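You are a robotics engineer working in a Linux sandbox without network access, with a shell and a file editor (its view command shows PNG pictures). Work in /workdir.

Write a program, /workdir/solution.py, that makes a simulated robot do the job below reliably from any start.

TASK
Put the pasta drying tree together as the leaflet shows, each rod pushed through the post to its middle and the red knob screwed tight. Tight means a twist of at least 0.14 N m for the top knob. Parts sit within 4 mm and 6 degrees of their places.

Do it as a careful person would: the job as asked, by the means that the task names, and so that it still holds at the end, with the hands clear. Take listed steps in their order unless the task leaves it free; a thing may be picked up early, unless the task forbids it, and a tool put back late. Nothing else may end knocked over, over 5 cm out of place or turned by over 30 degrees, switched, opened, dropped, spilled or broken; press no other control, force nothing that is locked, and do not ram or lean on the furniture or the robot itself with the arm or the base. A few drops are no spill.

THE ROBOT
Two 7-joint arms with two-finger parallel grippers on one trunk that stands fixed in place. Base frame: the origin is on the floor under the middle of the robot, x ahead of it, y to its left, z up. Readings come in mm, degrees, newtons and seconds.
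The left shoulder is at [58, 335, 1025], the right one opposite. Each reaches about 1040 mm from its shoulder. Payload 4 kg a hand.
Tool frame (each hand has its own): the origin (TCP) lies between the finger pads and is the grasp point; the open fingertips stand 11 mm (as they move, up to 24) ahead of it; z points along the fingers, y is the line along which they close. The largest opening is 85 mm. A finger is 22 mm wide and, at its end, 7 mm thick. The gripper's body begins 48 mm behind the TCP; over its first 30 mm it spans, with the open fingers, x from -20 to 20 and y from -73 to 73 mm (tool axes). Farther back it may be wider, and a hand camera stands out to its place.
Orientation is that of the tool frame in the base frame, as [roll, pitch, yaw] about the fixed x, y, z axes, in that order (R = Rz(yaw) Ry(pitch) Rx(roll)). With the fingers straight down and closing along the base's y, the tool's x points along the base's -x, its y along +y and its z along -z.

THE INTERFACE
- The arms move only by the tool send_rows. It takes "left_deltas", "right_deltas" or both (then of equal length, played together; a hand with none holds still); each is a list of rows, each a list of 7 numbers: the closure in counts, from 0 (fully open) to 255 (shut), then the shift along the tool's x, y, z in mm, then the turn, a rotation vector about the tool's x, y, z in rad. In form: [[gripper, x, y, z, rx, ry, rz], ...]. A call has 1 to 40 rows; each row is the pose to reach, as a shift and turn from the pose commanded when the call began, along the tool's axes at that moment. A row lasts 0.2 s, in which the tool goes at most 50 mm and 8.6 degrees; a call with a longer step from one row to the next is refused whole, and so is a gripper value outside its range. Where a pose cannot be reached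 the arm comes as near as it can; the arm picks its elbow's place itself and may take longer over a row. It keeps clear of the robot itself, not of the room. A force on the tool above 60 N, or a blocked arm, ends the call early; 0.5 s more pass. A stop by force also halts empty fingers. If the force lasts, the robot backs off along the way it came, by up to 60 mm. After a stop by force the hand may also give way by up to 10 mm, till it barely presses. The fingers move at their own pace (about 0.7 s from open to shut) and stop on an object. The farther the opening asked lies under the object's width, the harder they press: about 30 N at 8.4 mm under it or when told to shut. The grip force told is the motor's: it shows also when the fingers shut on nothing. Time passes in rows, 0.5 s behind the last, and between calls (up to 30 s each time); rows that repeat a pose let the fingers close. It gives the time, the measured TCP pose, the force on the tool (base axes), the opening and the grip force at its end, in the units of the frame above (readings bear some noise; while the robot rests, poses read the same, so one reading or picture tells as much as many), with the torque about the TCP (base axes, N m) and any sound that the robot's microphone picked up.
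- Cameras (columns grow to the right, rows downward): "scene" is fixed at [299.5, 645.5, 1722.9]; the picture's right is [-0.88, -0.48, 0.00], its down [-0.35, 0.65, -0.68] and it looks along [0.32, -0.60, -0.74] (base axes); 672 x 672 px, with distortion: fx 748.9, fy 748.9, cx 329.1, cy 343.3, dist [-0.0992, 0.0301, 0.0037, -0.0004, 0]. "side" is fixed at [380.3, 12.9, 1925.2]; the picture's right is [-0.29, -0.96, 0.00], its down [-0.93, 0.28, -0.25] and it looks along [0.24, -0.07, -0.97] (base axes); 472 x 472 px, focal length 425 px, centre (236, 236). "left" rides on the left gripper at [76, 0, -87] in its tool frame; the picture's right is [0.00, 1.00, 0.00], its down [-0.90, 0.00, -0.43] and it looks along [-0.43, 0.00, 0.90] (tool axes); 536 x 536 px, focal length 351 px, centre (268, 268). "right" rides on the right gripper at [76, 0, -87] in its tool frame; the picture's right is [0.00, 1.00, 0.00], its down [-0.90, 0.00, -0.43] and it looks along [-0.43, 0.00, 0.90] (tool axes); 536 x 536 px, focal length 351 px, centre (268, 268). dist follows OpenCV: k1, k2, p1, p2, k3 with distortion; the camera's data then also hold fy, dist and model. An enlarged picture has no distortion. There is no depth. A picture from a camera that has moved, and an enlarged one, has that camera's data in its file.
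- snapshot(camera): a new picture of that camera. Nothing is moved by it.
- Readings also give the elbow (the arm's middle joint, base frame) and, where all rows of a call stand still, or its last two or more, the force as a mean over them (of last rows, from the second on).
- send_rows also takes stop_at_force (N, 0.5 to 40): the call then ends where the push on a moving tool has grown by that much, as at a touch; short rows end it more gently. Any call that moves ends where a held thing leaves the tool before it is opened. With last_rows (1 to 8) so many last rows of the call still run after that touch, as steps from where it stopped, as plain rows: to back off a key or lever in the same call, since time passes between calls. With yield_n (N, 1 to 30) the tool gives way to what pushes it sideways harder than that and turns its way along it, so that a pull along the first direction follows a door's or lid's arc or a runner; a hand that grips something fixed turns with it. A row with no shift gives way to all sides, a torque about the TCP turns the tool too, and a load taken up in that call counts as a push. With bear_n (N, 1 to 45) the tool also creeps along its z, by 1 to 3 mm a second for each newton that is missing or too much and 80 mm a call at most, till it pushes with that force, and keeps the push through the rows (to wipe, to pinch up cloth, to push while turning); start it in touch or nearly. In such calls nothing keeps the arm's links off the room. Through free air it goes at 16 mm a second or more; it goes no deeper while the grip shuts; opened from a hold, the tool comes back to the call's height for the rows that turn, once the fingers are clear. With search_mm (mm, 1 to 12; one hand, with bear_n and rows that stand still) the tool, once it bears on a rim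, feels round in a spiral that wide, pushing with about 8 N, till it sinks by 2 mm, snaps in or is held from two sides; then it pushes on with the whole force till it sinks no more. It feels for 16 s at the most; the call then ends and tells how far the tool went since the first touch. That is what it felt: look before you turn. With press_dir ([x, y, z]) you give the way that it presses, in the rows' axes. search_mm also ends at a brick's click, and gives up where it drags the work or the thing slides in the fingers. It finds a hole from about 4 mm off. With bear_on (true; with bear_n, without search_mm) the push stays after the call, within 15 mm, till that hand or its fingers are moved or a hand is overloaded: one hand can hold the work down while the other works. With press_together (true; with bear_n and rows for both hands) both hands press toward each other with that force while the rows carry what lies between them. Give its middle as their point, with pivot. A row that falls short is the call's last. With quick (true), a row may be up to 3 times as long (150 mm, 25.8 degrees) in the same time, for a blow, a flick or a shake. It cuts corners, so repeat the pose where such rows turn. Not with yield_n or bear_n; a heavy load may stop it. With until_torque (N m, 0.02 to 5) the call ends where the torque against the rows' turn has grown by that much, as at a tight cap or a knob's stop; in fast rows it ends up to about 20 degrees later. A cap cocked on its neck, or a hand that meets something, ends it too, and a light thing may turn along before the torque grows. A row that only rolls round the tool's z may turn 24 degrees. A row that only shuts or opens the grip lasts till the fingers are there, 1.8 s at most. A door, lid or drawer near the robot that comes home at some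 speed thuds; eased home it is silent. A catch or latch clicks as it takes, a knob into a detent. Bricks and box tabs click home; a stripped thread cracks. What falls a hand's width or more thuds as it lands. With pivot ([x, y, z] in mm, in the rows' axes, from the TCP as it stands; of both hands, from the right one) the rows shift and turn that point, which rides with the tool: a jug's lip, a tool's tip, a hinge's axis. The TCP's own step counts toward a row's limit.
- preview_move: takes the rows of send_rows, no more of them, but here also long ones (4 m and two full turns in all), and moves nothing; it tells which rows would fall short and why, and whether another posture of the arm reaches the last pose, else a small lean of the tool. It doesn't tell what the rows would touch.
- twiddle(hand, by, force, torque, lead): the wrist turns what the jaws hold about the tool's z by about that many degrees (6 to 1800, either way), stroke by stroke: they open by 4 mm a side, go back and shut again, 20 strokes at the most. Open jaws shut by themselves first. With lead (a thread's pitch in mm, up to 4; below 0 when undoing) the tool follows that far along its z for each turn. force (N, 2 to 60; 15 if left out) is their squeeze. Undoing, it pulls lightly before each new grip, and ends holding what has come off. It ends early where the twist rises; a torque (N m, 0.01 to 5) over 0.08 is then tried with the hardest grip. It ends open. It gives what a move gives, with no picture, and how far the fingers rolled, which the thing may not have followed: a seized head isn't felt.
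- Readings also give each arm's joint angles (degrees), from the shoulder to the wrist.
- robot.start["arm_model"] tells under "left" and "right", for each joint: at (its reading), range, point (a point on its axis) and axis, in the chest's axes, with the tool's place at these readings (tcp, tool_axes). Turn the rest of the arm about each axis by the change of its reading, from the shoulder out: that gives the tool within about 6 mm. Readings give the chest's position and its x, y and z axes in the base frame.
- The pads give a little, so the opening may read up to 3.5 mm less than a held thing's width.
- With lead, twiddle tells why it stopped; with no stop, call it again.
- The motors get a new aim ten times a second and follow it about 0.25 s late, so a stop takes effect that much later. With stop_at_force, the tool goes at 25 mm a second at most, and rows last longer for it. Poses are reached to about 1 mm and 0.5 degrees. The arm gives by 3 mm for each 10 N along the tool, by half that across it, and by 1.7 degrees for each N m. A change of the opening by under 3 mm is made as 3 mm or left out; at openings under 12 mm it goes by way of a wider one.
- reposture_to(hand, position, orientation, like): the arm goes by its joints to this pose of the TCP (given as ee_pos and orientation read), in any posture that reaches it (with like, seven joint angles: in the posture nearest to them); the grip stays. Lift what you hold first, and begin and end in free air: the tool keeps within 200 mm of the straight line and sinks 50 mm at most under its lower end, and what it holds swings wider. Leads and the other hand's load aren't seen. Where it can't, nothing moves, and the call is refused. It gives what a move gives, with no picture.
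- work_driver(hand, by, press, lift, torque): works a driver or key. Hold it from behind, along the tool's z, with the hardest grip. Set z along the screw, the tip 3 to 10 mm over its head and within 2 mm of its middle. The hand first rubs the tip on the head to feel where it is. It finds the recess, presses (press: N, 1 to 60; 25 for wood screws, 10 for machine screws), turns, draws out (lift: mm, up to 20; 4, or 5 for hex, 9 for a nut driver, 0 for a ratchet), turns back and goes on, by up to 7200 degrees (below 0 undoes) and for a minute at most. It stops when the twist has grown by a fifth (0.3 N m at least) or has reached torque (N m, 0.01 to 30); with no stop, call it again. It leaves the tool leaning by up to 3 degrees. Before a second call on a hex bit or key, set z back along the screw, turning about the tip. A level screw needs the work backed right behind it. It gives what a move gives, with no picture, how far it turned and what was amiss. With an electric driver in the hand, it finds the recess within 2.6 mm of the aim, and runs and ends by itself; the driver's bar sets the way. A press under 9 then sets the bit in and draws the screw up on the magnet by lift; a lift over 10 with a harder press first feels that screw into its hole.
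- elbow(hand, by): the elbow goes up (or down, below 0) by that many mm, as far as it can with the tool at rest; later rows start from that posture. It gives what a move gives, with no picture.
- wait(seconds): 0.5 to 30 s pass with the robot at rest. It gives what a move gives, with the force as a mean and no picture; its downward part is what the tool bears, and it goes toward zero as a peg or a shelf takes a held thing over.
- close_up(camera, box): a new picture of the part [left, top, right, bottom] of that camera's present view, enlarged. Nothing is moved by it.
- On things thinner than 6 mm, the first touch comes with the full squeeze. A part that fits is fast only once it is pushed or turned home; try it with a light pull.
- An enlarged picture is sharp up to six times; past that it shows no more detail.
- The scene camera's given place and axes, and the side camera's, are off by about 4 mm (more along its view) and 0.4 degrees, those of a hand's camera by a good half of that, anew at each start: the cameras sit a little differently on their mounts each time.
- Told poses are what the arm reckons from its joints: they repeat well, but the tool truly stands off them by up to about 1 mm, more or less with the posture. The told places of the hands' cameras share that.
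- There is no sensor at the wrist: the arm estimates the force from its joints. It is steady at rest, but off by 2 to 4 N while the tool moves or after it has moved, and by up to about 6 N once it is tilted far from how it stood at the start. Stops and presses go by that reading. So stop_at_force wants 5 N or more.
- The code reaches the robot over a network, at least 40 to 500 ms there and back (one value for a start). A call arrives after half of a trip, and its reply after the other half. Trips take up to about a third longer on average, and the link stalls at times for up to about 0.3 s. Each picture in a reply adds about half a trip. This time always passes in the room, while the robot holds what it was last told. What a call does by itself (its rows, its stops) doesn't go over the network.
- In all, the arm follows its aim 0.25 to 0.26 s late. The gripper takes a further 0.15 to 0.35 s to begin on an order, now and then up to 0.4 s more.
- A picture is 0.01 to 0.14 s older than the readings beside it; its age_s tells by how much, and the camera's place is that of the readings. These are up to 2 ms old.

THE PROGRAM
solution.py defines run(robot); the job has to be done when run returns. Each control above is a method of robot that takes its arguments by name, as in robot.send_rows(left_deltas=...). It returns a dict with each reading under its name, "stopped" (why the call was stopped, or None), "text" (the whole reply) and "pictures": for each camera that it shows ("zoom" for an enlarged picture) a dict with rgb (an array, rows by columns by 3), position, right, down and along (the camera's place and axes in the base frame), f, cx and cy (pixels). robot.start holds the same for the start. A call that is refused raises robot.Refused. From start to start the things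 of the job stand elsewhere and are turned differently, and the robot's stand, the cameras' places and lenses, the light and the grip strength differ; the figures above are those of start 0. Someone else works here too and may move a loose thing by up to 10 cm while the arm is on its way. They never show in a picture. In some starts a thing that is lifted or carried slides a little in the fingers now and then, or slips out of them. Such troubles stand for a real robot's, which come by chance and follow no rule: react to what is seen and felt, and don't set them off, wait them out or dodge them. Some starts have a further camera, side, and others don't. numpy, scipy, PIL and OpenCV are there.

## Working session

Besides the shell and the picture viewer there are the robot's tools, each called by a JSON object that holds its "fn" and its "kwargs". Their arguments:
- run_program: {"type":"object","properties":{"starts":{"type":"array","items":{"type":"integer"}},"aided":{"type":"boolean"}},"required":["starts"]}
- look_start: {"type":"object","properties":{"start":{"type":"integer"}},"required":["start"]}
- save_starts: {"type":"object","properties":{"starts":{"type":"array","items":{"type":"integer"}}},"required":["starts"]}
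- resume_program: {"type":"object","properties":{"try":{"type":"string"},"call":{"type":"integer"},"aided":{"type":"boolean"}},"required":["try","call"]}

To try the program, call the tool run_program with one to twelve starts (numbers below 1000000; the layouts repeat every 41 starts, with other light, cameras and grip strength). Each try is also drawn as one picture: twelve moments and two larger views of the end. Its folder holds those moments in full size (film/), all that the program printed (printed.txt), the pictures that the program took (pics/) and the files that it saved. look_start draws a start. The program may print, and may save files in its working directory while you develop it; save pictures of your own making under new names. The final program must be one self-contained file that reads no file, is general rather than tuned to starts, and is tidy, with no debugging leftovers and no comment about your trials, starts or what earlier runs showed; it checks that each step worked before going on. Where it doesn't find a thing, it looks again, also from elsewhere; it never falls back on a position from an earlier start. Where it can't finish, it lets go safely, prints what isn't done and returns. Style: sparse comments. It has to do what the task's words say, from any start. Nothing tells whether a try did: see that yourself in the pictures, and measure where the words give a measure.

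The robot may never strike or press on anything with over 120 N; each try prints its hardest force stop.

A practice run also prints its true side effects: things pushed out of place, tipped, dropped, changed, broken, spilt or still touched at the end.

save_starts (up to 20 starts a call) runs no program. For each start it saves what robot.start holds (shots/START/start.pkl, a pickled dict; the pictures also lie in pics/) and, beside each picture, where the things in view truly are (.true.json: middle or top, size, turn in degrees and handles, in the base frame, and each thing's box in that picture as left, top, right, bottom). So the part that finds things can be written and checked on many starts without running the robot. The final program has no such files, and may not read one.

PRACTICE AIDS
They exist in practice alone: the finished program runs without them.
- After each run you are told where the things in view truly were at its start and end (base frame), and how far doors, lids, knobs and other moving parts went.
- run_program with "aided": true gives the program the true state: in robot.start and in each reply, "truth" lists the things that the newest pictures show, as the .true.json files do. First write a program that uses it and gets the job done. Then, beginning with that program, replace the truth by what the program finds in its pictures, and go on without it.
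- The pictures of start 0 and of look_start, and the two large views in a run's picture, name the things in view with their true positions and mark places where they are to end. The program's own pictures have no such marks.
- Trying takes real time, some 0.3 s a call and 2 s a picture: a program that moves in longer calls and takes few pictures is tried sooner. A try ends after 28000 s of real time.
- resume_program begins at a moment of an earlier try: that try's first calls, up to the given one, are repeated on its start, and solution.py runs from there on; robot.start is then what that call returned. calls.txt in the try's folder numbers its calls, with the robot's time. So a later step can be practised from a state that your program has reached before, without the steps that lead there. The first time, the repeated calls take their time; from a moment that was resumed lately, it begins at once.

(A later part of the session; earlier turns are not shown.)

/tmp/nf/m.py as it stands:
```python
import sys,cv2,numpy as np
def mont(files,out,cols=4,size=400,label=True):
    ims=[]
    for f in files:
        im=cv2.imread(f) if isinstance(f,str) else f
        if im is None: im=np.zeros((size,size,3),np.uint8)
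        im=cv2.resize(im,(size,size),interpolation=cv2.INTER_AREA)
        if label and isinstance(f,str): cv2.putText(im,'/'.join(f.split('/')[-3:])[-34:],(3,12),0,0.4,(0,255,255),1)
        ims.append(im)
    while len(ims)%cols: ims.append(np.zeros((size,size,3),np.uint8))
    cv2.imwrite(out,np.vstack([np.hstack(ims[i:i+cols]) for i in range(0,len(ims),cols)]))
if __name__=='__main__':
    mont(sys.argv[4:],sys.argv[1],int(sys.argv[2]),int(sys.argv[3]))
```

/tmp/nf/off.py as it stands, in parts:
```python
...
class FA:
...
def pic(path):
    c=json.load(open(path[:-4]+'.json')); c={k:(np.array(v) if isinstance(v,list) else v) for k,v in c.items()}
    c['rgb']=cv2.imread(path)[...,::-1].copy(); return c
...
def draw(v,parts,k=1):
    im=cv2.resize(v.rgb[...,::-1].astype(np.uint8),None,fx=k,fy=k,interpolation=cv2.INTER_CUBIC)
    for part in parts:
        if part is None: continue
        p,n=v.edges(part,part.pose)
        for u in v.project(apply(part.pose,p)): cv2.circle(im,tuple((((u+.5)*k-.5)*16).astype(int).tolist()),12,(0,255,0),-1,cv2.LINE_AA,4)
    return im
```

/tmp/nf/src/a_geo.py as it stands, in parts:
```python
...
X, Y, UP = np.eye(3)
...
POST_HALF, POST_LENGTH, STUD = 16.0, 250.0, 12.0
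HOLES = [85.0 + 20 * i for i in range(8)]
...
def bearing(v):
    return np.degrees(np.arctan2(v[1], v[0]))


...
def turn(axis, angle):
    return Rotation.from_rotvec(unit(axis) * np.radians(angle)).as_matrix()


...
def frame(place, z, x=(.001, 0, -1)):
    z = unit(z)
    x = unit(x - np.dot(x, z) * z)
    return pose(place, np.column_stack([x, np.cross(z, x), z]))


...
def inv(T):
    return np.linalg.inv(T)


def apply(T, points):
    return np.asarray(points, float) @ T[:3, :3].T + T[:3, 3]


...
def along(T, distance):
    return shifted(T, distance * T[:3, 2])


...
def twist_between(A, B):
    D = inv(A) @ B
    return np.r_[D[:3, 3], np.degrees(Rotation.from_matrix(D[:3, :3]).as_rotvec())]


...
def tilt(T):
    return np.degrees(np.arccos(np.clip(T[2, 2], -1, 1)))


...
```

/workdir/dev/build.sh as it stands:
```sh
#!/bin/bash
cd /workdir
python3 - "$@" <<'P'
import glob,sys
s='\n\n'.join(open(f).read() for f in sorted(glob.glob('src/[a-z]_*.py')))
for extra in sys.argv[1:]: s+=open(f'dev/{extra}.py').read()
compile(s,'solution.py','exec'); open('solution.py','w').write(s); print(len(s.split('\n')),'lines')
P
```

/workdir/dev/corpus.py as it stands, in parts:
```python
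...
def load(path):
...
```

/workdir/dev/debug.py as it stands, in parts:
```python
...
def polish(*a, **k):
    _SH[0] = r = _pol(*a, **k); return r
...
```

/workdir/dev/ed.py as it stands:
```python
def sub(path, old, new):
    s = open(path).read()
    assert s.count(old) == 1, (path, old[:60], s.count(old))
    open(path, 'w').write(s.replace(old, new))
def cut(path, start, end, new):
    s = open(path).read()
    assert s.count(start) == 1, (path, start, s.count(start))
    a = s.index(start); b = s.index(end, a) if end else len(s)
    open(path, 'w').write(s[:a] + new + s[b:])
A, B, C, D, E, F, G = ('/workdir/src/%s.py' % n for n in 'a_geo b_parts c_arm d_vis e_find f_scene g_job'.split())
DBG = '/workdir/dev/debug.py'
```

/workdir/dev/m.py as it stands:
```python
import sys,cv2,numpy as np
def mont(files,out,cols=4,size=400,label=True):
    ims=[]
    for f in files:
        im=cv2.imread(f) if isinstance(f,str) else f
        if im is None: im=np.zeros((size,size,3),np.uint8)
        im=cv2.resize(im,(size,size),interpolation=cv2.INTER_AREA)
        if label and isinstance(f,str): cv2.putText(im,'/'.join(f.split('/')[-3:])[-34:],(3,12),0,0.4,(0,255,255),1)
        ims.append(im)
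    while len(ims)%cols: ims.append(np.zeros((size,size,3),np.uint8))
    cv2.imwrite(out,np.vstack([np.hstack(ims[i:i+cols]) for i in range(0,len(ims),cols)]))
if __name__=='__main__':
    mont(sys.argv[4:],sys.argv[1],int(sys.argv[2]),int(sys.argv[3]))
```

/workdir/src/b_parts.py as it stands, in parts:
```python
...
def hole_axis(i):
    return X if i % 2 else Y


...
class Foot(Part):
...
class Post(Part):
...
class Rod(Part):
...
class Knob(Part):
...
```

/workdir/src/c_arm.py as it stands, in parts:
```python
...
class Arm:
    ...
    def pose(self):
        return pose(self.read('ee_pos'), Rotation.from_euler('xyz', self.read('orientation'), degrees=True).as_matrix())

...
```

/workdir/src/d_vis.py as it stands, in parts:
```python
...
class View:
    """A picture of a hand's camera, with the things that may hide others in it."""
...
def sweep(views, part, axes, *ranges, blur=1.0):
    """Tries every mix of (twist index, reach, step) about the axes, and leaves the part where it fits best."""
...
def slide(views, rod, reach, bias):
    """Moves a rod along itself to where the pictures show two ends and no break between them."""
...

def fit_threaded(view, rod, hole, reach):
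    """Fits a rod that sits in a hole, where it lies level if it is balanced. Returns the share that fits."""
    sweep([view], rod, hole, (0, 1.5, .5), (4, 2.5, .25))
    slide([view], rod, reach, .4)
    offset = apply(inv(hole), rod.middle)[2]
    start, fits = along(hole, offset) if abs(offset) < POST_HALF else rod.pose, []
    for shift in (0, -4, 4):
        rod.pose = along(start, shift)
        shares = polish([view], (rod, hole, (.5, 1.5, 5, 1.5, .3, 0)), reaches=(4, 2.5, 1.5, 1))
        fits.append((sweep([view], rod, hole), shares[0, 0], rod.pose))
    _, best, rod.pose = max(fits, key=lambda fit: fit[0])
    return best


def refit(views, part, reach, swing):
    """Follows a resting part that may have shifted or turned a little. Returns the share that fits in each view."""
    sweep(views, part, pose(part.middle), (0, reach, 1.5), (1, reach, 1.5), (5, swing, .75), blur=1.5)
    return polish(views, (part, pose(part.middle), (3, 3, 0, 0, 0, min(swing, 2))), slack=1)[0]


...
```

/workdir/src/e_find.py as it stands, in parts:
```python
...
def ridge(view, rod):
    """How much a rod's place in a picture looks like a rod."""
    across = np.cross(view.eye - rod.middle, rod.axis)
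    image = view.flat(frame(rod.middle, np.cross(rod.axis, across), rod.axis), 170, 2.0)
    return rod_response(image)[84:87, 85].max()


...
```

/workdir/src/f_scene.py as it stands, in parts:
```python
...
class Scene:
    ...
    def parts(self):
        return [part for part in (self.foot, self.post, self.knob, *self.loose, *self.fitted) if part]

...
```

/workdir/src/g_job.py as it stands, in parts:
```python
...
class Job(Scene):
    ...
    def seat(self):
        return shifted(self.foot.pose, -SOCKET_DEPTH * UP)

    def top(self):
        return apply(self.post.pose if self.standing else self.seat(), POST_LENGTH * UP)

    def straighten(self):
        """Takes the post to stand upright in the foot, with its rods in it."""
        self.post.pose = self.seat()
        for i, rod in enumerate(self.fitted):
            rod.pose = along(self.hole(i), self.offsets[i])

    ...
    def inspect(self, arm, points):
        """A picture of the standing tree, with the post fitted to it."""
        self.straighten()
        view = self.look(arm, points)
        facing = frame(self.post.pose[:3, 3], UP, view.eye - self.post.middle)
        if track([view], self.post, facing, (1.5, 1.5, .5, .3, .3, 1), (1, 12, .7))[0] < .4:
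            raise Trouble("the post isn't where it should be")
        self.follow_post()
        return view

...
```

View /tmp/a.png

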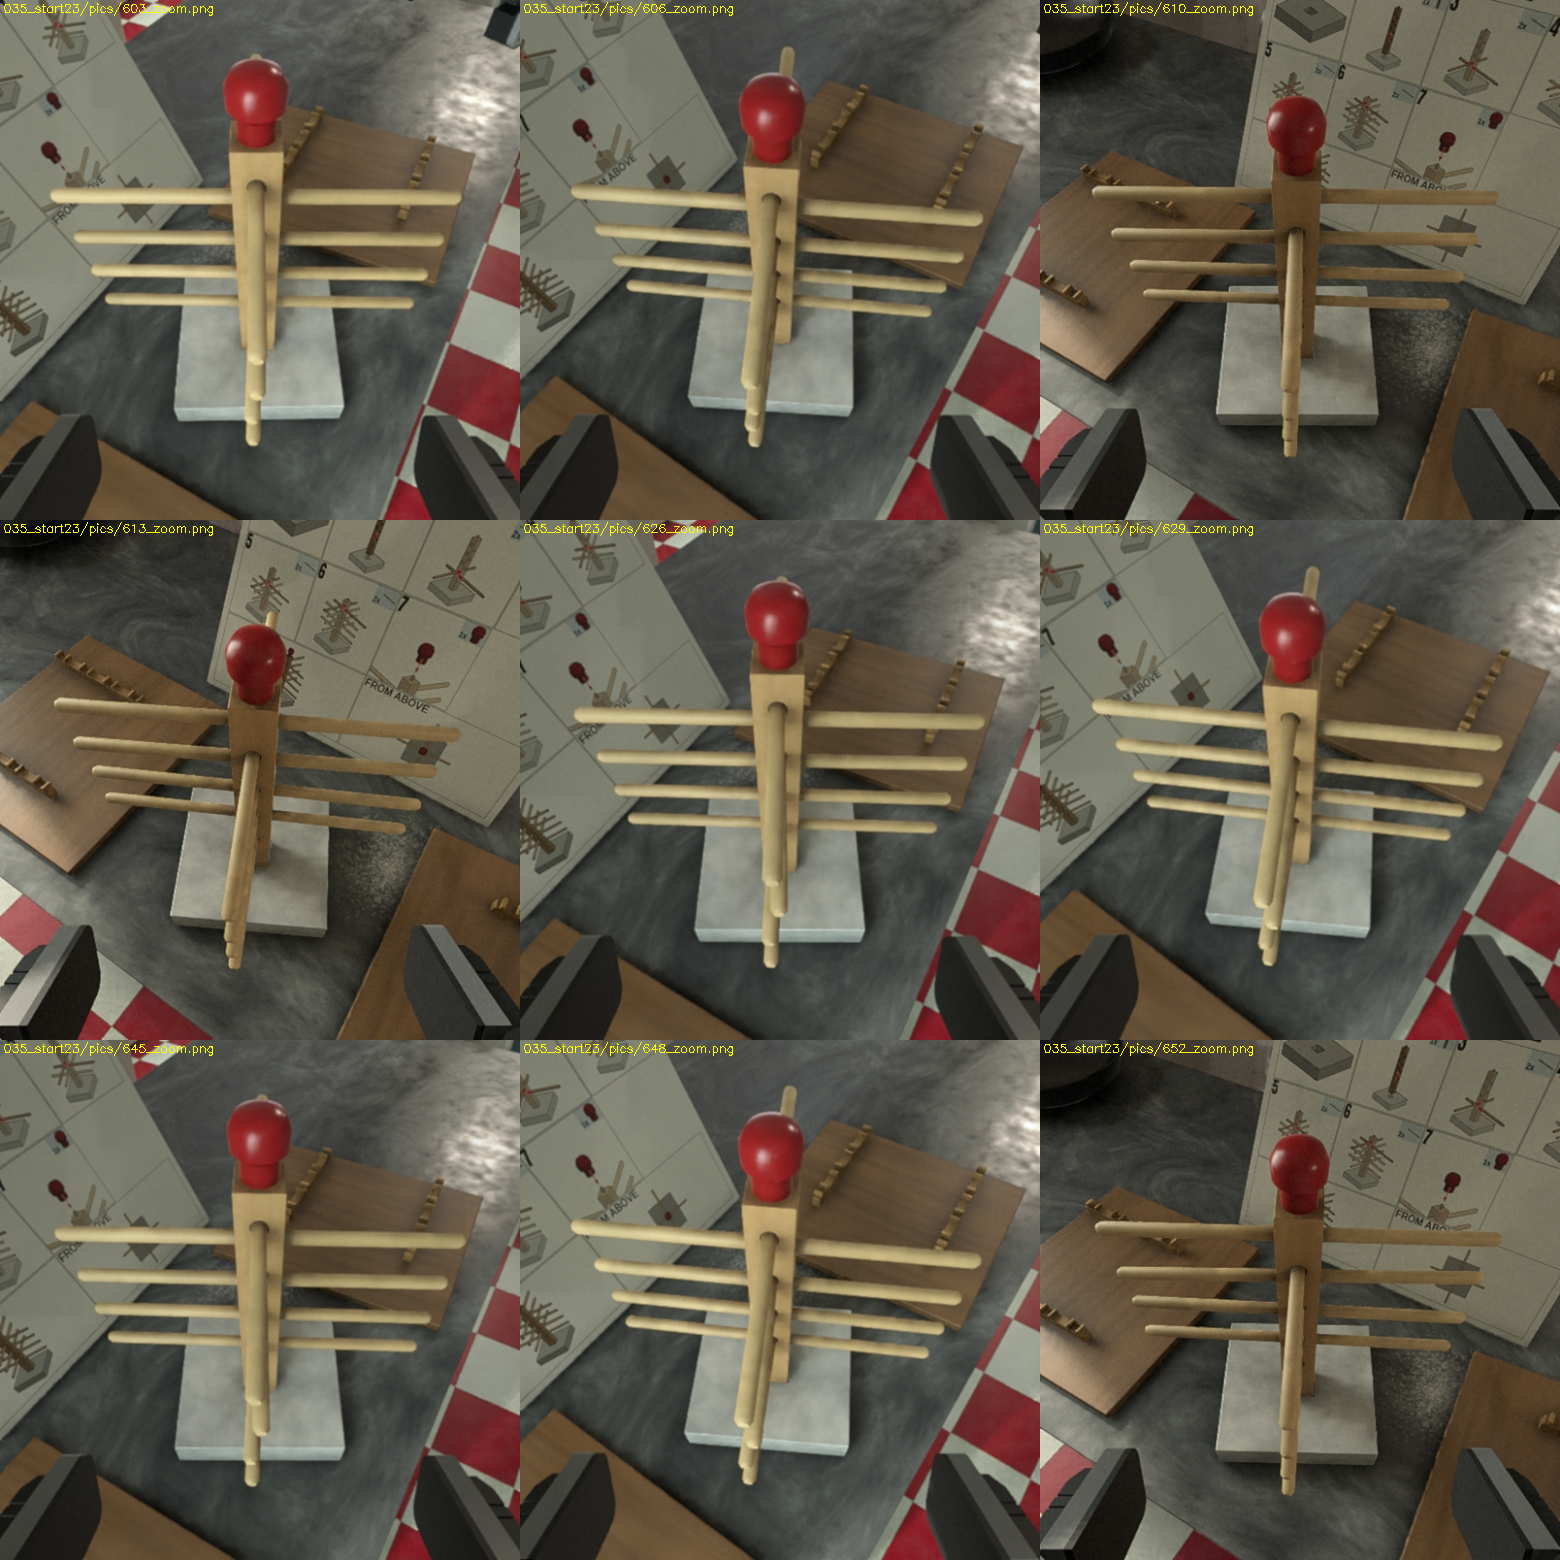

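```bash
cd /workdir/dev && cat > t_rev.py <<'P'
from off import *
class JJ(Job):
    def __init__(s): s.knob = None; s.loose = []; s.boards = []; s.standing = True
run = '/workdir/runs/035_start23/pics/'
ims = []
for yaw0 in (120, 30):
  job = JJ(); job.foot = Foot(pose((675, 48, 770), turn(UP, yaw0))); job.post = Post(job.seat()); job.fitted = [Rod(pose()) for _ in range(8)]; job.offsets = [0.] * 8; job.straighten()
  job.post.riders = job.fitted[-2:]; job.knob = Knob(pose(job.top()))
  for k in (603, 606, 626, 629, 645, 648):
    a = FA('left'); v = View(pic(f'{run}{k}_zoom.png'), a, job.parts())
    job.look = lambda *a: v
    if k == 603: print(refit([v], job.foot, 10, 8), job.foot.middle, bearing(job.foot.pose[:3, 0])); job.straighten(); v = View(pic(f'{run}{k}_zoom.png'), a, job.parts())
    try: job.inspect(None, None)
    except Trouble as e: print(e); continue
    out = []
    for i in (0, 2, 4, 6):
        rod, hole = job.fitted[i], job.hole(i); rod.pose = along(hole, 0); f = fit_threaded(v, rod, hole, 30); out.append((round(f, 2), round(float(ridge(v, rod)), 2), twist_between(hole, rod.pose)[[0, 1, 2, 3, 4]].round(1).tolist()))
    print(k, job.post.pose[:3, 3], round(bearing(job.post.pose[:3, 0]), 1), round(tilt(job.post.pose), 2), out)
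    ims.append(draw(v, [job.post] + job.fitted[::2], 1))
P
python3 t_rev.py
```

```text
[0.79] [675.59  48.04 770.  ] 119.39088030842007
603 [675.51  48.36 746.23] 119.3 0.1 [(np.float64(0.98), 0.85, [0.0, -0.5, 1.6, 1.9, 0.1]), (np.float64(0.94), 0.85, [0.4, -0.2, 1.8, 1.9, 0.1]), (np.float64(0.97), 0.88, [0.3, -0.1, 1.4, 1.6, 0.1]), (np.float64(0.91), 0.88, [0.4, -0.2, -0.3, 1.3, 0.1])]
606 [675.24  48.21 746.16] 119.9 0.09 [(np.float64(0.97), 0.84, [0.3, -0.3, 1.5, 2.5, 0.0]), (np.float64(0.94), 0.85, [0.1, -0.5, 1.9, 2.4, 0.1]), (np.float64(0.94), 0.87, [0.2, -0.3, 1.6, 2.1, 0.1]), (np.float64(0.9), 0.87, [0.3, -0.2, -0.2, 1.9, 0.0])]
626 [675.67  48.39 746.2 ] 119.8 0.1 [(np.float64(1.0), 0.85, [-0.1, -0.6, 1.5, 2.4, 0.1]), (np.float64(0.97), 0.85, [0.1, -0.6, 2.0, 2.3, 0.1]), (np.float64(0.98), 0.87, [0.2, -0.4, 1.5, 2.0, 0.1]), (np.float64(0.88), 0.87, [0.4, -0.3, -0.2, 1.7, 0.1])]
629 [675.41  48.   746.12] 121.3 0.09 [(np.float64(0.29), 0.19, [0.1, -0.7, -4.9, -1.5, -0.0]), (np.float64(0.42), 0.6, [-0.3, 0.8, 6.4, 1.6, 0.1]), (np.float64(0.95), 0.87, [0.1, -0.4, 2.0, 3.5, 0.1]), (np.float64(0.97), 0.87, [0.1, -0.4, 0.1, 3.3, 0.1])]
645 [675.73  48.24 746.15] 121.2 0.03 [(np.float64(0.34), 0.4, [-0.5, 2.9, 6.0, 0.1, -0.0]), (np.float64(0.96), 0.85, [0.4, -0.3, 2.3, 3.7, 0.1]), (np.float64(0.96), 0.88, [0.3, -0.4, 2.0, 3.4, 0.1]), (np.float64(0.9), 0.87, [0.3, -0.5, 0.4, 3.1, 0.2])]
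648 [675.31  47.97 746.17] 120.9 0.08 [(np.float64(0.41), 0.6, [0.0, 2.1, 2.4, 1.7, 0.1]), (np.float64(0.47), 0.66, [-0.1, 1.2, 3.5, 1.4, 0.1]), (np.float64(0.96), 0.87, [-0.1, -0.6, 1.9, 3.1, 0.1]), (np.float64(0.94), 0.87, [-0.0, -0.4, 0.1, 2.9, 0.1])]
[0.63] [675.63  48.2  770.  ] 29.46688491005555
603 [675.65  48.18 746.29] 29.4 0.16 [(np.float64(0.27), 0.24, [-0.0, -0.3, -4.0, 0.7, -0.0]), (np.float64(0.27), 0.03, [0.0, 0.0, -9.3, 0.0, 0.0]), (np.float64(0.73), 0.2, [0.0, -0.5, 7.2, 1.5, 0.0]), (np.float64(0.65), 0.0, [-0.0, 0.7, -9.0, 0.5, -0.0])]
606 [675.1   48.53 746.02] 29.9 0.09 [(np.float64(0.17), 0.01, [0.0, -0.3, -5.7, 0.9, 0.0]), (np.float64(0.53), -0.01, [-1.0, 1.4, -12.6, 2.1, -2.3]), (np.float64(0.5), 0.03, [0.0, 0.1, 4.4, 0.6, 0.0]), (np.float64(0.38), 0.07, [0.4, 1.3, -23.8, 0.0, 2.4])]
626 [675.62  48.56 746.18] 29.9 0.12 [(np.float64(0.3), 0.01, [-0.0, 0.8, 3.9, -1.0, 0.0]), (np.float64(0.23), 0.01, [0.0, 0.2, 13.0, -0.9, 0.0]), (np.float64(0.43), 0.05, [-0.0, 0.2, -9.8, -0.3, -0.0]), (np.float64(0.75), 0.02, [0.0, -0.1, 8.6, -0.3, 0.0])]
629 [675.56  47.9  746.16] 31.3 0.11 [(np.float64(0.0), 0.01, [0.0, 0.0, -0.0, -0.0, -0.0]), (np.float64(0.42), 0.01, [0.0, -0.1, 5.0, 1.5, -0.0]), (np.float64(0.62), 0.12, [-1.2, -0.1, 18.5, 1.2, -2.5]), (np.float64(0.52), 0.0, [-0.0, 0.6, 6.3, -0.9, -0.0])]
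645 [675.74  48.29 746.1 ] 31.2 0.0 [(np.float64(0.03), 0.01, [-0.0, -0.1, -0.0, 0.3, -0.0]), (np.float64(0.0), 0.01, [0.0, 0.0, 4.0, 0.0, 0.0]), (np.float64(0.52), 0.01, [0.0, -0.1, 6.0, 0.1, 0.0]), (np.float64(0.58), 0.07, [-0.0, 0.0, 8.2, 1.2, -0.0])]
648 [675.43  47.82 746.18] 30.9 0.09 [(np.float64(0.03), 0.01, [-0.0, -0.3, 4.0, 0.7, -0.0]), (np.float64(0.27), 0.01, [0.0, -0.3, 5.0, 0.6, 0.0]), (np.float64(0.59), 0.12, [-2.2, 0.0, 18.6, 1.1, -2.5]), (np.float64(0.52), -0.06, [0.0, 1.0, 6.1, -0.2, 0.0])]
```

```bash
cd /workdir/dev && cat t_off2.py && echo BEFORE && timeout 280 python3 t_off2.py 032 | tail -25
```

```text
from corpus import *
files = sorted(sum((glob.glob(f'/workdir/runs/{p}*/d*_rods.pkl') for p in sys.argv[1:]), []))
def hole(post, i): return post.pose @ frame(HOLES[i] * UP, hole_axis(i))
R = []; names = []
for f in files:
    if '031_start57' in f and int(f[-12:-9]) > 90: continue
    d = load(f); post = d['parts'][0]; view = d['views'][0] if d['views'] else None
    tp = d['truth'].get('drilled post')
    if not view or not tp or tp[0]['tilt']: continue
    for i, rod in zip(d['idx'], d['parts'][1:]):
        H = hole(post, i)
        ts = [np.array(t['centre']) for t in d['truth'].get('drying rod', []) if abs(t['centre'][2] - H[2, 3]) < 3]
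        if not ts: continue
        true = (ts[0] - tp[0]['centre']) * [1, 1, 0] @ H[:3, 2]
        if abs(true) > 12: continue
        ray = unit(H[:3, 3] - view.eye); rod.pose = H
        s = fit_threaded(view, rod, H, 30)
        ends = view.sees(rod, apply(rod.pose, [-139 * UP, 139 * UP])).sum()
        R.append(((rod.middle - H[:3, 3]) @ H[:3, 2] - true, np.degrees(np.arcsin(-ray[2])), np.degrees(np.arcsin(abs(ray @ H[:3, 2]))), ends, s, len(d['idx']))); names.append((f[14:-9], i))
R = np.array(R)
def st(m, t): print(t, m.sum(), m.any() and f'rms {np.sqrt((R[m, 0] ** 2).mean()):.2f} max {abs(R[m, 0]).max():.1f} >2: {(abs(R[m, 0]) > 2).sum()}')
for a, b in ((0, 20), (20, 30), (30, 40), (40, 50), (50, 90)): st((R[:, 1] >= a) & (R[:, 1] < b), f'elev {a}')
for a, b in ((0, 10), (10, 20), (20, 30), (30, 40), (40, 90)): st((R[:, 2] >= a) & (R[:, 2] < b), f'obl {a}')
for e in (0, 1, 2): st(R[:, 3] == e, f'ends {e}')
for n, r in zip(names, R):
    if abs(r[0]) > 1.9: print(n, r)
BEFORE
elev 0 5 rms 0.56 max 1.0 >2: 0
elev 20 26 rms 0.70 max 2.0 >2: 0
elev 30 1 rms 0.30 max 0.3 >2: 0
elev 40 54 rms 0.51 max 1.1 >2: 0
elev 50 58 rms 0.47 max 1.0 >2: 0
obl 0 115 rms 0.49 max 1.1 >2: 0
obl 10 17 rms 0.36 max 1.0 >2: 0
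obl 20 1 rms 0.68 max 0.7 >2: 0
obl 30 5 rms 0.53 max 1.0 >2: 0
obl 40 6 rms 1.28 max 2.0 >2: 0
ends 0 0 False
ends 1 0 False
ends 2 144 rms 0.54 max 2.0 >2: 0
('032_start82/d023', 1) [-1.96 25.55 45.02  2.    0.92  1.  ]
```

```bash
cd /workdir/dev && python3 - <<'P'
from ed import *
cut(D, "def fit_threaded(", "    for shift in (0, -4, 4):", '''def fit_threaded(view, rod, hole, reach):
    """Fits a rod that sits in a hole, where it lies level if it is balanced. Returns the share that fits."""
    sweep([view], rod, hole, (0, 1.5, .5), (3, 3, 3), (4, 2.5, .25))
    slide([view], rod, reach, .4)
    offset = apply(inv(hole), rod.middle)[2]
    if abs(offset) < POST_HALF:
        rod.pose = along(hole, offset)
        sweep([view], rod, hole, (3, 5, .5))
    start, fits = rod.pose, []
''')
sub(G, "(1.5, 1.5, .5, .3, .3, 1), (1, 12, .7))[0] < .4", "(1.5, 1.5, .5, .3, .3, .4), (1, 12, .7))[0] < .4")
P
(timeout 280 python3 t_off2.py 032 | tail -25) & python3 t_rev.py | head -7; wait
```

```text
[0.79] [675.59  48.04 770.  ] 119.39088030842007
603 [675.53  48.37 746.22] 119.4 0.1 [(np.float64(0.98), 0.85, [0.0, -0.5, 1.5, 2.0, -0.0]), (np.float64(0.94), 0.85, [0.3, -0.2, 1.7, 2.0, 0.0]), (np.float64(0.97), 0.88, [0.3, -0.2, 1.4, 1.7, 0.0]), (np.float64(0.91), 0.88, [0.4, -0.2, -0.3, 1.3, 0.1])]
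606 [675.24  48.19 746.15] 119.6 0.09 [(np.float64(0.97), 0.84, [0.2, -0.3, 1.5, 2.3, -0.0]), (np.float64(0.94), 0.85, [0.1, -0.5, 1.8, 2.2, -0.0]), (np.float64(0.95), 0.87, [0.2, -0.3, 1.5, 1.9, -0.0]), (np.float64(0.9), 0.87, [0.3, -0.3, -0.3, 1.7, -0.1])]
626 [675.64  48.35 746.2 ] 119.6 0.1 [(np.float64(1.0), 0.85, [-0.1, -0.7, 1.4, 2.3, 0.0]), (np.float64(0.97), 0.85, [0.0, -0.6, 1.8, 2.2, -0.0]), (np.float64(0.98), 0.87, [0.1, -0.5, 1.3, 1.9, 0.0]), (np.float64(0.88), 0.87, [0.4, -0.3, -0.4, 1.7, -0.0])]
629 [675.28  47.91 746.14] 120.0 0.09 [(np.float64(1.0), 0.82, [0.1, -0.5, 1.5, 2.8, -0.0]), (np.float64(0.89), 0.84, [0.1, -0.5, 1.9, 2.7, -0.0]), (np.float64(0.95), 0.87, [0.1, -0.4, 1.6, 2.4, -0.0]), (np.float64(0.97), 0.87, [0.1, -0.5, -0.2, 2.1, -0.0])]
645 [675.51  48.07 746.18] 120.0 0.05 [(np.float64(1.0), 0.85, [-0.1, -0.8, 1.4, 2.7, -0.0]), (np.float64(0.96), 0.85, [0.4, -0.4, 1.9, 2.7, -0.0]), (np.float64(0.96), 0.88, [0.3, -0.4, 1.5, 2.4, -0.0]), (np.float64(0.9), 0.87, [0.3, -0.6, -0.1, 2.1, 0.0])]
648 [675.31  47.93 746.16] 120.3 0.09 [(np.float64(0.99), 0.83, [-0.1, -0.6, 1.9, 3.0, 0.0]), (np.float64(0.93), 0.85, [-0.0, -0.6, 2.3, 2.9, 0.0]), (np.float64(0.96), 0.87, [-0.1, -0.6, 1.7, 2.6, 0.0]), (np.float64(0.94), 0.87, [-0.0, -0.5, -0.1, 2.4, -0.0])]
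elev 0 5 rms 0.56 max 1.0 >2: 0
elev 20 26 rms 1.14 max 4.6 >2: 1
elev 30 1 rms 0.31 max 0.3 >2: 0
elev 40 54 rms 0.84 max 4.8 >2: 1
elev 50 58 rms 0.46 max 1.0 >2: 0
obl 0 115 rms 0.66 max 4.8 >2: 1
obl 10 17 rms 0.38 max 1.0 >2: 0
obl 20 1 rms 0.66 max 0.7 >2: 0
obl 30 5 rms 0.54 max 1.0 >2: 0
obl 40 6 rms 2.27 max 4.6 >2: 1
ends 0 0 False
ends 1 0 False
ends 2 144 rms 0.77 max 4.8 >2: 2
('032_start82/d023', 1) [-1.98 25.55 45.02  2.    0.92  1.  ]
('032_start82/d053', 7) [-4.57 24.99 45.62  2.    0.92  1.  ]
('032_start82/d073', 6) [ 4.76 40.64  0.06  2.    0.73  4.  ]
```

```bash
cd /workdir/dev && cat > t_one.py <<'P'
from corpus import *
def hole(post, i): return post.pose @ frame(HOLES[i] * UP, hole_axis(i))
ims = []
for f, i in (('032_start82/d053', 7), ('032_start82/d073', 6)):
    d = load(f'/workdir/runs/{f}_rods.pkl'); post = d['parts'][0]; view = d['views'][0]; rod = d['parts'][1 + list(d['idx']).index(i)]; H = hole(post, i)
    for first in ((), ((3, 3, 3),)):
        rod.pose = H
        sweep([view], rod, H, (0, 1.5, .5), *first, (4, 2.5, .25)); a = twist_between(H, rod.pose)
        slide([view], rod, 30, .4); off = apply(inv(H), rod.middle)[2]
        rod.pose = along(H, off); sweep([view], rod, H, (3, 5, .5)); print(f, a, off, twist_between(H, rod.pose))
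        for st in (along(H, off), rod.pose):
            for shift in (0, -4, 4):
                rod.pose = along(st, shift); s = polish([view], (rod, H, (.5, 1.5, 5, 1.5, .3, 0)), reaches=(4, 2.5, 1.5, 1))
                print('    ', shift, s[0], round(float(sweep([view], rod, H)), 2), twist_between(H, rod.pose))
    ims.append(draw(view, [rod], 2))
cv2.imwrite('/tmp/a.png', np.hstack([cv2.resize(i, (900, 900)) for i in ims]))
P
python3 t_one.py
```

```text
032_start82/d053 [0.   0.   0.   0.   0.25 0.  ] 2.842170943040401e-14 [ 0.   0.   0.  -0.5 -0.  -0. ]
     0 [0.91] 60.57 [ 0.03  0.01  0.26 -0.28  0.07 -0.  ]
     -4 [0.92] 61.99 [-0.31  0.45 -4.6  -1.03 -0.49  0.  ]
     4 [0.91] 62.06 [ 0.06 -0.02  0.3  -0.29  0.06  0.  ]
     0 [0.91] 61.2 [ 0.05 -0.01  0.28 -0.28  0.07  0.  ]
     -4 [0.92] 62.0 [-0.3   0.43 -4.57 -1.04 -0.49 -0.  ]
     4 [0.91] 60.84 [ 0.07 -0.04  0.31 -0.29  0.06  0.  ]
032_start82/d053 [0.   0.   0.   0.   0.25 0.  ] 2.842170943040401e-14 [ 0.   0.   0.  -0.5 -0.  -0. ]
     0 [0.91] 60.57 [ 0.03  0.01  0.26 -0.28  0.07 -0.  ]
     -4 [0.92] 61.99 [-0.31  0.45 -4.6  -1.03 -0.49  0.  ]
     4 [0.91] 62.06 [ 0.06 -0.02  0.3  -0.29  0.06  0.  ]
     0 [0.91] 61.2 [ 0.05 -0.01  0.28 -0.28  0.07  0.  ]
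     -4 [0.92] 62.0 [-0.3   0.43 -4.57 -1.04 -0.49 -0.  ]
     4 [0.91] 60.84 [ 0.07 -0.04  0.31 -0.29  0.06  0.  ]
032_start82/d073 [ 1.   -0.    0.    0.   -0.25 -0.  ] -0.9999904807207258 [ 0.    0.02 -1.    1.    0.   -0.  ]
     0 [0.78] 60.48 [-0.2   1.25 -1.81  0.7   0.   -0.  ]
     -4 [0.77] 57.64 [ 0.01  1.06 -3.85  0.7  -0.01 -0.  ]
     4 [0.73] 58.59 [ 0.13  0.83  2.67  0.7   0.   -0.  ]
     0 [0.78] 60.47 [-0.2   1.25 -1.74  0.76  0.04 -0.  ]
     -4 [0.76] 58.37 [ 0.04  1.03 -3.83  0.75  0.03 -0.  ]
     4 [0.72] 58.62 [ 0.13  0.82  2.74  0.76  0.05 -0.  ]
032_start82/d073 [ 1.   -0.    0.    3.    2.25 -0.  ] 0.0 [ 0. -0.  0.  1.  0. -0.]
     0 [0.73] 58.56 [ 0.11  0.86  2.61  0.68 -0.01 -0.  ]
     -4 [0.78] 59.75 [-0.21  1.25 -1.83  0.69 -0.01 -0.  ]
     4 [0.73] 58.62 [ 0.14  0.82  2.69  0.71  0.01 -0.  ]
     0 [0.73] 58.59 [ 0.11  0.85  2.67  0.74  0.03 -0.  ]
     -4 [0.76] 57.84 [-0.04  1.11 -3.73  0.76  0.04 -0.  ]
     4 [0.73] 58.65 [ 0.14  0.8   2.76  0.77  0.05 -0.  ]
```

View /tmp/a.png

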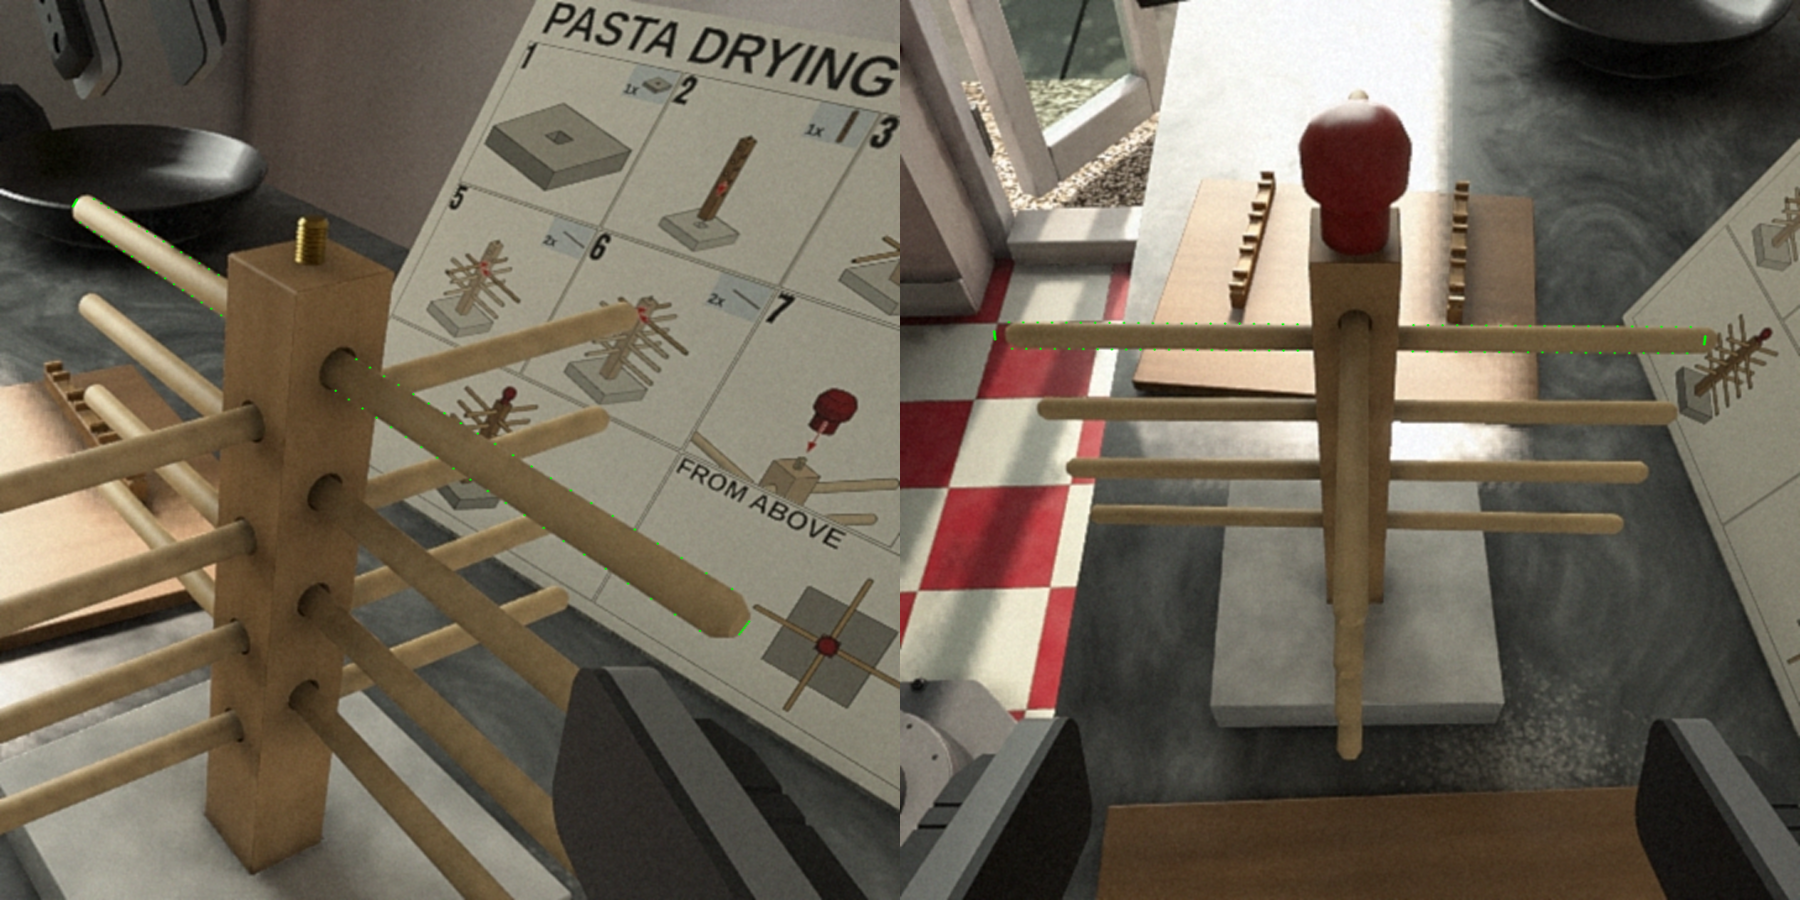

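```bash
cd /workdir/dev && python3 - <<'P'
from ed import *
sub(D, "    for shift in (0, -4, 4):", "    for shift in range(-4, 5, 2):")
P
(timeout 280 python3 t_off2.py 032 | tail -25) & python3 t_fake.py 0 21; wait; cd ..; dev/build.sh; awk 'length > 120' solution.py; cp solution.py dev/clean_036.py
```

```text
elev 0 5 rms 0.57 max 1.0 >2: 0
elev 20 26 rms 0.70 max 2.0 >2: 0
elev 30 1 rms 0.31 max 0.3 >2: 0
elev 40 54 rms 0.54 max 1.1 >2: 0
elev 50 58 rms 0.45 max 1.0 >2: 0
obl 0 115 rms 0.49 max 1.1 >2: 0
obl 10 17 rms 0.38 max 1.0 >2: 0
obl 20 1 rms 0.67 max 0.7 >2: 0
obl 30 5 rms 0.54 max 1.0 >2: 0
obl 40 6 rms 1.28 max 2.0 >2: 0
ends 0 0 False
ends 1 0 False
ends 2 144 rms 0.54 max 2.0 >2: 0
('032_start82/d023', 1) [-1.98 25.55 45.02  2.    0.92  1.  ]
21 [748.  -6.] 72 t 632 cpu 24 {'bend': 100, 'preview': 75, 'nomove': 2, 'rows': 161, 'short': 0} []
1971 lines
```

```bash
cd /workdir && cat dev/debug.py | head -90; cat dev/sum.sh; dev/build.sh debug
```

```text
# ---- dev hooks
import time as _t, traceback as _tb, json as _json
np.set_printoptions(precision=1, suppress=True, linewidth=200)
_LOG = open('log.txt', 'w')
_TRUTH = {}
_N = [0]
def log(*a):
    print(*a, file=_LOG, flush=True)
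def _draw(v, parts, tag):
    im = v.rgb[..., ::-1].astype(np.uint8).copy()
    for part in parts:
        if part is not None:
            p, n = v.edges(part, part.pose)
            for u in v.project(apply(part.pose, p)):
                cv2.circle(im, tuple((u * 16).astype(int).tolist()), 12, (0, 255, 0), -1, cv2.LINE_AA, 4)
    _N[0] += 1
    cv2.imwrite(f'v{_N[0]:03d}_{tag}.jpg', im)
def _err(part):
    name, c = {Foot: ('marble foot', -15), Post: ('drilled post', 131), Rod: ('drying rod', 0), Knob: ('top knob', 20)}[type(part)]
    ts = _TRUTH.get(name)
    if not ts: return ''
    return min((apply(part.pose, c * UP) - t['centre'] for t in ts), key=np.linalg.norm)
class _Spy:
    def __init__(s, r): s.r = r; s.start = r.start; s.Refused = r.Refused; s.calls = 0; s.time = 0; s.q = {}
    def __getattr__(s, k):
        f = getattr(s.r, k)
        def g(**kw):
            s.calls += 1
            try: rep = f(**kw)
            except s.Refused as e:
                log('  REFUSED', k, e, kw.get('hand'), s.q.get(kw.get('hand')), np.array(kw.get('like', [])), np.array(kw.get('position', []))); raise
            dt = rep.get('time', s.time) - s.time; s.time = rep.get('time', s.time)
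            if k == 'reposture_to':
                q = np.array(rep[kw['hand'] + '_joint angles']); dq = np.abs(q - s.q.get(kw['hand'], q)).max()
                s.note = f'dq {dq:.0f} dt {dt:.1f} miss {np.abs(q - kw["like"]).max():.0f}'
            for h in ('left', 'right'):
                if h + '_joint angles' in rep: s.q[h] = np.array(rep[h + '_joint angles'])
            if rep.get('truth'):
                _TRUTH.clear()
                for t in rep['truth']: _TRUTH.setdefault(t['name'], []).append(t)
            if k == 'preview_move':
                if 'fall short' in rep['text']: log('  preview', s.calls, rep['text'][:200].replace('\n', ' '))
            else:
                extra = [l for l in rep['text'].split('\n') if l and not l.startswith(('time', 'left_', 'right_', 'chest', 'left joints', 'right joints'))] if k not in ('snapshot', 'close_up') else []
                h = kw.get('hand') or ('left' if 'left_deltas' in kw else 'right')
                if extra or k == 'reposture_to' or 'until_torque' in kw or 'stop_at_force' in kw:
                    log(f'  {s.calls} {k[:4]} {h[0]}', rep.get(h + '_ee_pos'), 'F', rep.get(h + '_wrist_force'), 'M', rep.get(h + '_ft_torque'), rep.get(h + '_finger_gap'), np.round(rep.get(h + '_joint angles', [])).astype(int), ' '.join(extra)[:160], s.note if k == 'reposture_to' else '')
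            return rep
        return g
_views = []
def _wrap(cls, name, after=None):
    f = getattr(cls, name)
    def g(self, *a, **k):
        t0 = _t.process_time(); n = len(_views)
        try: r = f(self, *a, **k)
        except Trouble as e:
            log(f'!! {name} call {self.robot.calls} t={self.robot.time}: {e}')
            if after and name in ('gauge', 'grasp', 'measure_rods', 'knob_gap'): after(self, None, _views[n:], *a)
            raise
        except Exception:
            log(_tb.format_exc()); raise
        if name != 'travel': log(f'{name} call {self.robot.calls} t={self.robot.time} cpu {_t.process_time() - t0:.1f}', after(self, r, _views[n:], *a) if after else '')
        return r
    setattr(cls, name, g)
_look = Scene.look
def look(self, *a, **k):
    v = _look(self, *a, **k); _views.append(v)
    if len(_views) > 20: _views[-21] = None
    if len(_views) > 6 and _views[-7]: _views[-7].slopes = {}
    return v
Scene.look = look
_pol = polish
_SH = [None]
def polish(*a, **k):
    _SH[0] = r = _pol(*a, **k); return r
def _sh(): return np.round(100 * _SH[0]).astype(int).tolist()
import pickle as _pk
def _light(v):
    return dict(png=cv2.imencode('.png', v.rgb.astype(np.uint8))[1], lens=v.lens, camera=v.camera, tool=v.tool, name=v.arm.name,
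                screens=[(getattr(t, 'name', ''), id(t), b) for t, b in v.screens])
def _dump(tag, vs, parts, **k):
    _pk.dump(dict(views=[_light(v) for v in vs], parts=[(type(p).__name__, id(p), p.pose) for p in parts], truth=dict(_TRUTH), **k),
             open(f'd{_N[0]:03d}_{tag}.pkl', 'wb'))
def _unmoved(self, r, vs, arm, pts):
    for v in vs: _draw(v, [self.post, arm.held], 'unmoved')
    return f'{r} {_sh()} base {_err(self.post)} held {_err(arm.held)}'
def _gauge(self, r, vs, arm, base, pts):
    _dump('gauge', vs, [base, arm.held], prior=arm.pose @ self._grip, tool=arm.pose)
#!/bin/bash
for d in "$@"; do echo == $d gauges $(awk '/^gauge/{n++} /^(thread_rod|stand_post|place_knob)/{printf "%d ", n; n=0}' $d/log.txt) shifts $(grep ^shift_rod $d/log.txt | awk '{printf "%s ", $NF}') refused $(grep -c REFUSED $d/log.txt) footturn $(grep -c 'foot_turned.*True' $d/log.txt) blind $(grep -c 'foot_turned.*\[\[[0-5]\?[0-9]\]\]' $d/log.txt)
grep -E '^!!|^lay_out' $d/log.txt | cut -c1-150
awk '/^idle/{a+=$2; b+=$3; k++} /^foot_turned/{for(i=1;i<=NF;i++) {if($i=="Mz") s+=$(i+1); if($i=="lag") l+=$(i+1); if($i=="N") N=$(i+1)}; n++} /^knob_gap/{ if(n) {match($0,/\]\] [-0-9.e]+/); g=substr($0,RSTART+3,5); match($0,/1016.0\], [-0-9.]+/); y=substr($0,RSTART+9,RLENGTH-9); printf "%.2f/%.2f g%s y%s | ", s/n-a/(k+1e-9), (l/n-b/(k+1e-9))/1.7, g, y}; s=0;n=0;l=0} END{print "N", N, k}' $d/log.txt
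done
2112 lines
```

{"fn": "run_program", "kwargs": {"starts": [20,21,22], "aided": true}}

```text
start 20: the program ran to its end; ended at 1441 s after 660 calls; force stops 0; side effects: none; picture: runs/037_start20/film.png
truly, at the start (base frame, mm): marble foot middle [630.0, 12.0, 755.0], turned -40.0 degrees; drilled post middle [691.0, 182.0, 766.0], turned -91.0 degrees; drying rod middle [693.0, 385.0, 769.0], turned -91.0 degrees; drying rod middle [692.0, 340.0, 769.0], turned -91.0 degrees; drying rod middle [692.0, 295.0, 769.0], turned -91.0 degrees; drying rod middle [691.0, 250.0, 769.0], turned -91.0 degrees; drying rod middle [696.0, -399.0, 769.0], turned -86.0 degrees; drying rod middle [693.0, -354.0, 769.0], turned -86.0 degrees; drying rod middle [690.0, -309.0, 769.0], turned -86.0 degrees; drying rod middle [688.0, -264.0, 769.0], turned -86.0 degrees; top knob middle [718.0, -198.0, 770.0], turned -102.0 degrees; rod board middle [689.0, -294.0, 755.0], turned -86.0 degrees; post board middle [691.0, 280.0, 755.0], turned -91.0 degrees
truly, at the end (base frame, mm): marble foot middle [630.0, 12.0, 755.0], turned -40.0 degrees; drilled post middle [630.0, 12.0, 877.0], turned -130.0 degrees; drying rod middle [630.0, 12.0, 970.0], turned -129.0 degrees; drying rod middle [629.0, 13.0, 930.0], turned -130.0 degrees; drying rod middle [629.0, 13.0, 890.0], turned -130.0 degrees; drying rod middle [630.0, 12.0, 850.0], turned -130.0 degrees; drying rod middle [630.0, 12.0, 870.0], turned -40.0 degrees; drying rod middle [631.0, 13.0, 950.0], turned -41.0 degrees; drying rod middle [631.0, 13.0, 910.0], turned -41.0 degrees; drying rod middle [630.0, 12.0, 830.0], turned -41.0 degrees; top knob middle [630.0, 12.0, 1016.0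], turned -102.0 degrees; rod board middle [689.0, -294.0, 755.0], turned -86.0 degrees
fit rod 8: the rod isn't where it should be
The tree is put together.
time 1440.3 calls 660 cpu 66 MB 321

start 21: the program ran to its end; ended at 1736 s after 762 calls; force stops 0; side effects: pasta rod on the floor; picture: runs/037_start21/film.png
truly, at the start (base frame, mm): marble foot middle [748.0, -6.0, 755.0], turned -108.0 degrees; drilled post middle [758.0, 185.0, 766.0], turned -85.0 degrees; drying rod middle [737.0, 387.0, 769.0], turned -85.0 degrees; drying rod middle [742.0, 342.0, 769.0], turned -85.0 degrees; drying rod middle [746.0, 298.0, 769.0], turned -85.0 degrees; drying rod middle [750.0, 253.0, 769.0], turned -85.0 degrees; drying rod middle [759.0, -405.0, 769.0], turned -85.0 degrees; drying rod middle [755.0, -360.0, 769.0], turned -85.0 degrees; drying rod middle [752.0, -315.0, 769.0], turned -85.0 degrees; drying rod middle [748.0, -271.0, 769.0], turned -85.0 degrees; top knob middle [733.0, -114.0, 760.0], turned -18.0 degrees; rod board middle [750.0, -301.0, 755.0], turned -85.0 degrees
truly, at the end (base frame, mm): marble foot middle [748.0, -6.0, 755.0], turned -108.0 degrees; drilled post middle [748.0, -6.0, 877.0], turned -108.0 degrees; drying rod middle [748.0, -7.0, 930.0], turned -108.0 degrees; drying rod middle [748.0, -7.0, 890.0], turned -109.0 degrees; drying rod middle [591.0, 291.0, 5.0], turned -45.0 degrees; drying rod middle [747.0, -6.0, 850.0], turned -109.0 degrees; drying rod middle [748.0, -6.0, 950.0], turned -18.0 degrees; drying rod middle [748.0, -6.0, 910.0], turned -18.0 degrees; drying rod middle [748.0, -7.0, 870.0], turned -19.0 degrees; drying rod middle [748.0, -5.0, 830.0], turned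 -19.0 degrees; top knob middle [630.0, -218.0, 767.0], turned -150.0 degrees
stand the post: the post slipped out of the left hand
fit rod 4: the rod slipped out of the left hand
fit rod 8: no rod is to be seen
fit rod 8: no rod is to be seen
fit rod 8: no rod is to be seen
fit rod 8: no rod is to be seen
fit rod 8: no rod is to be seen
fit rod 8: no rod is to be seen
fit rod 8: no rod is to be seen
Not done: fit rod 8, screw the knob on, check the rods, clear the hands
time 1735.9 calls 762 cpu 825 MB 454

start 22: the program ran to its end; ended at 1186 s after 544 calls; force stops 0; side effects: none; picture: runs/037_start22/film.png
truly, at the start (base frame, mm): marble foot middle [689.0, 51.0, 755.0], turned 54.0 degrees; drilled post middle [746.0, 256.0, 766.0], turned -88.0 degrees; drying rod middle [738.0, 459.0, 769.0], turned -88.0 degrees; drying rod middle [740.0, 414.0, 769.0], turned -88.0 degrees; drying rod middle [741.0, 369.0, 769.0], turned -88.0 degrees; drying rod middle [743.0, 324.0, 769.0], turned -88.0 degrees; drying rod middle [745.0, -353.0, 769.0], turned -84.0 degrees; drying rod middle [740.0, -308.0, 769.0], turned -84.0 degrees; drying rod middle [736.0, -264.0, 769.0], turned -84.0 degrees; drying rod middle [731.0, -219.0, 769.0], turned -84.0 degrees; top knob middle [755.0, -122.0, 770.0], turned -125.0 degrees
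truly, at the end (base frame, mm): marble foot middle [689.0, 51.0, 755.0], turned 54.0 degrees; drilled post middle [689.0, 51.0, 877.0], turned -125.0 degrees; drying rod middle [689.0, 52.0, 970.0], turned -125.0 degrees; drying rod middle [688.0, 52.0, 930.0], turned -125.0 degrees; drying rod middle [689.0, 52.0, 890.0], turned -127.0 degrees; drying rod middle [691.0, 50.0, 850.0], turned -127.0 degrees; drying rod middle [689.0, 52.0, 910.0], turned -36.0 degrees; drying rod middle [689.0, 52.0, 950.0], turned -35.0 degrees; drying rod middle [688.0, 50.0, 870.0], turned -37.0 degrees; drying rod middle [690.0, 52.0, 830.0], turned -37.0 degrees; top knob middle [786.0, -21.0, 757.0], turned 179.0 degrees
stand the post: the left hand met something on its way to the post
screw the knob on: the knob isn't where it was
screw the knob on: the knob can't be taken the right way
screw the knob on: the knob can't be taken the right way
screw the knob on: the knob can't be taken the right way
screw the knob on: the knob can't be taken the right way
screw the knob on: the knob can't be taken the right way
screw the knob on: the knob can't be taken the right way
Not done: screw the knob on, check the rods, clear the hands
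time 1185.9 calls 544 cpu 166 MB 319
```

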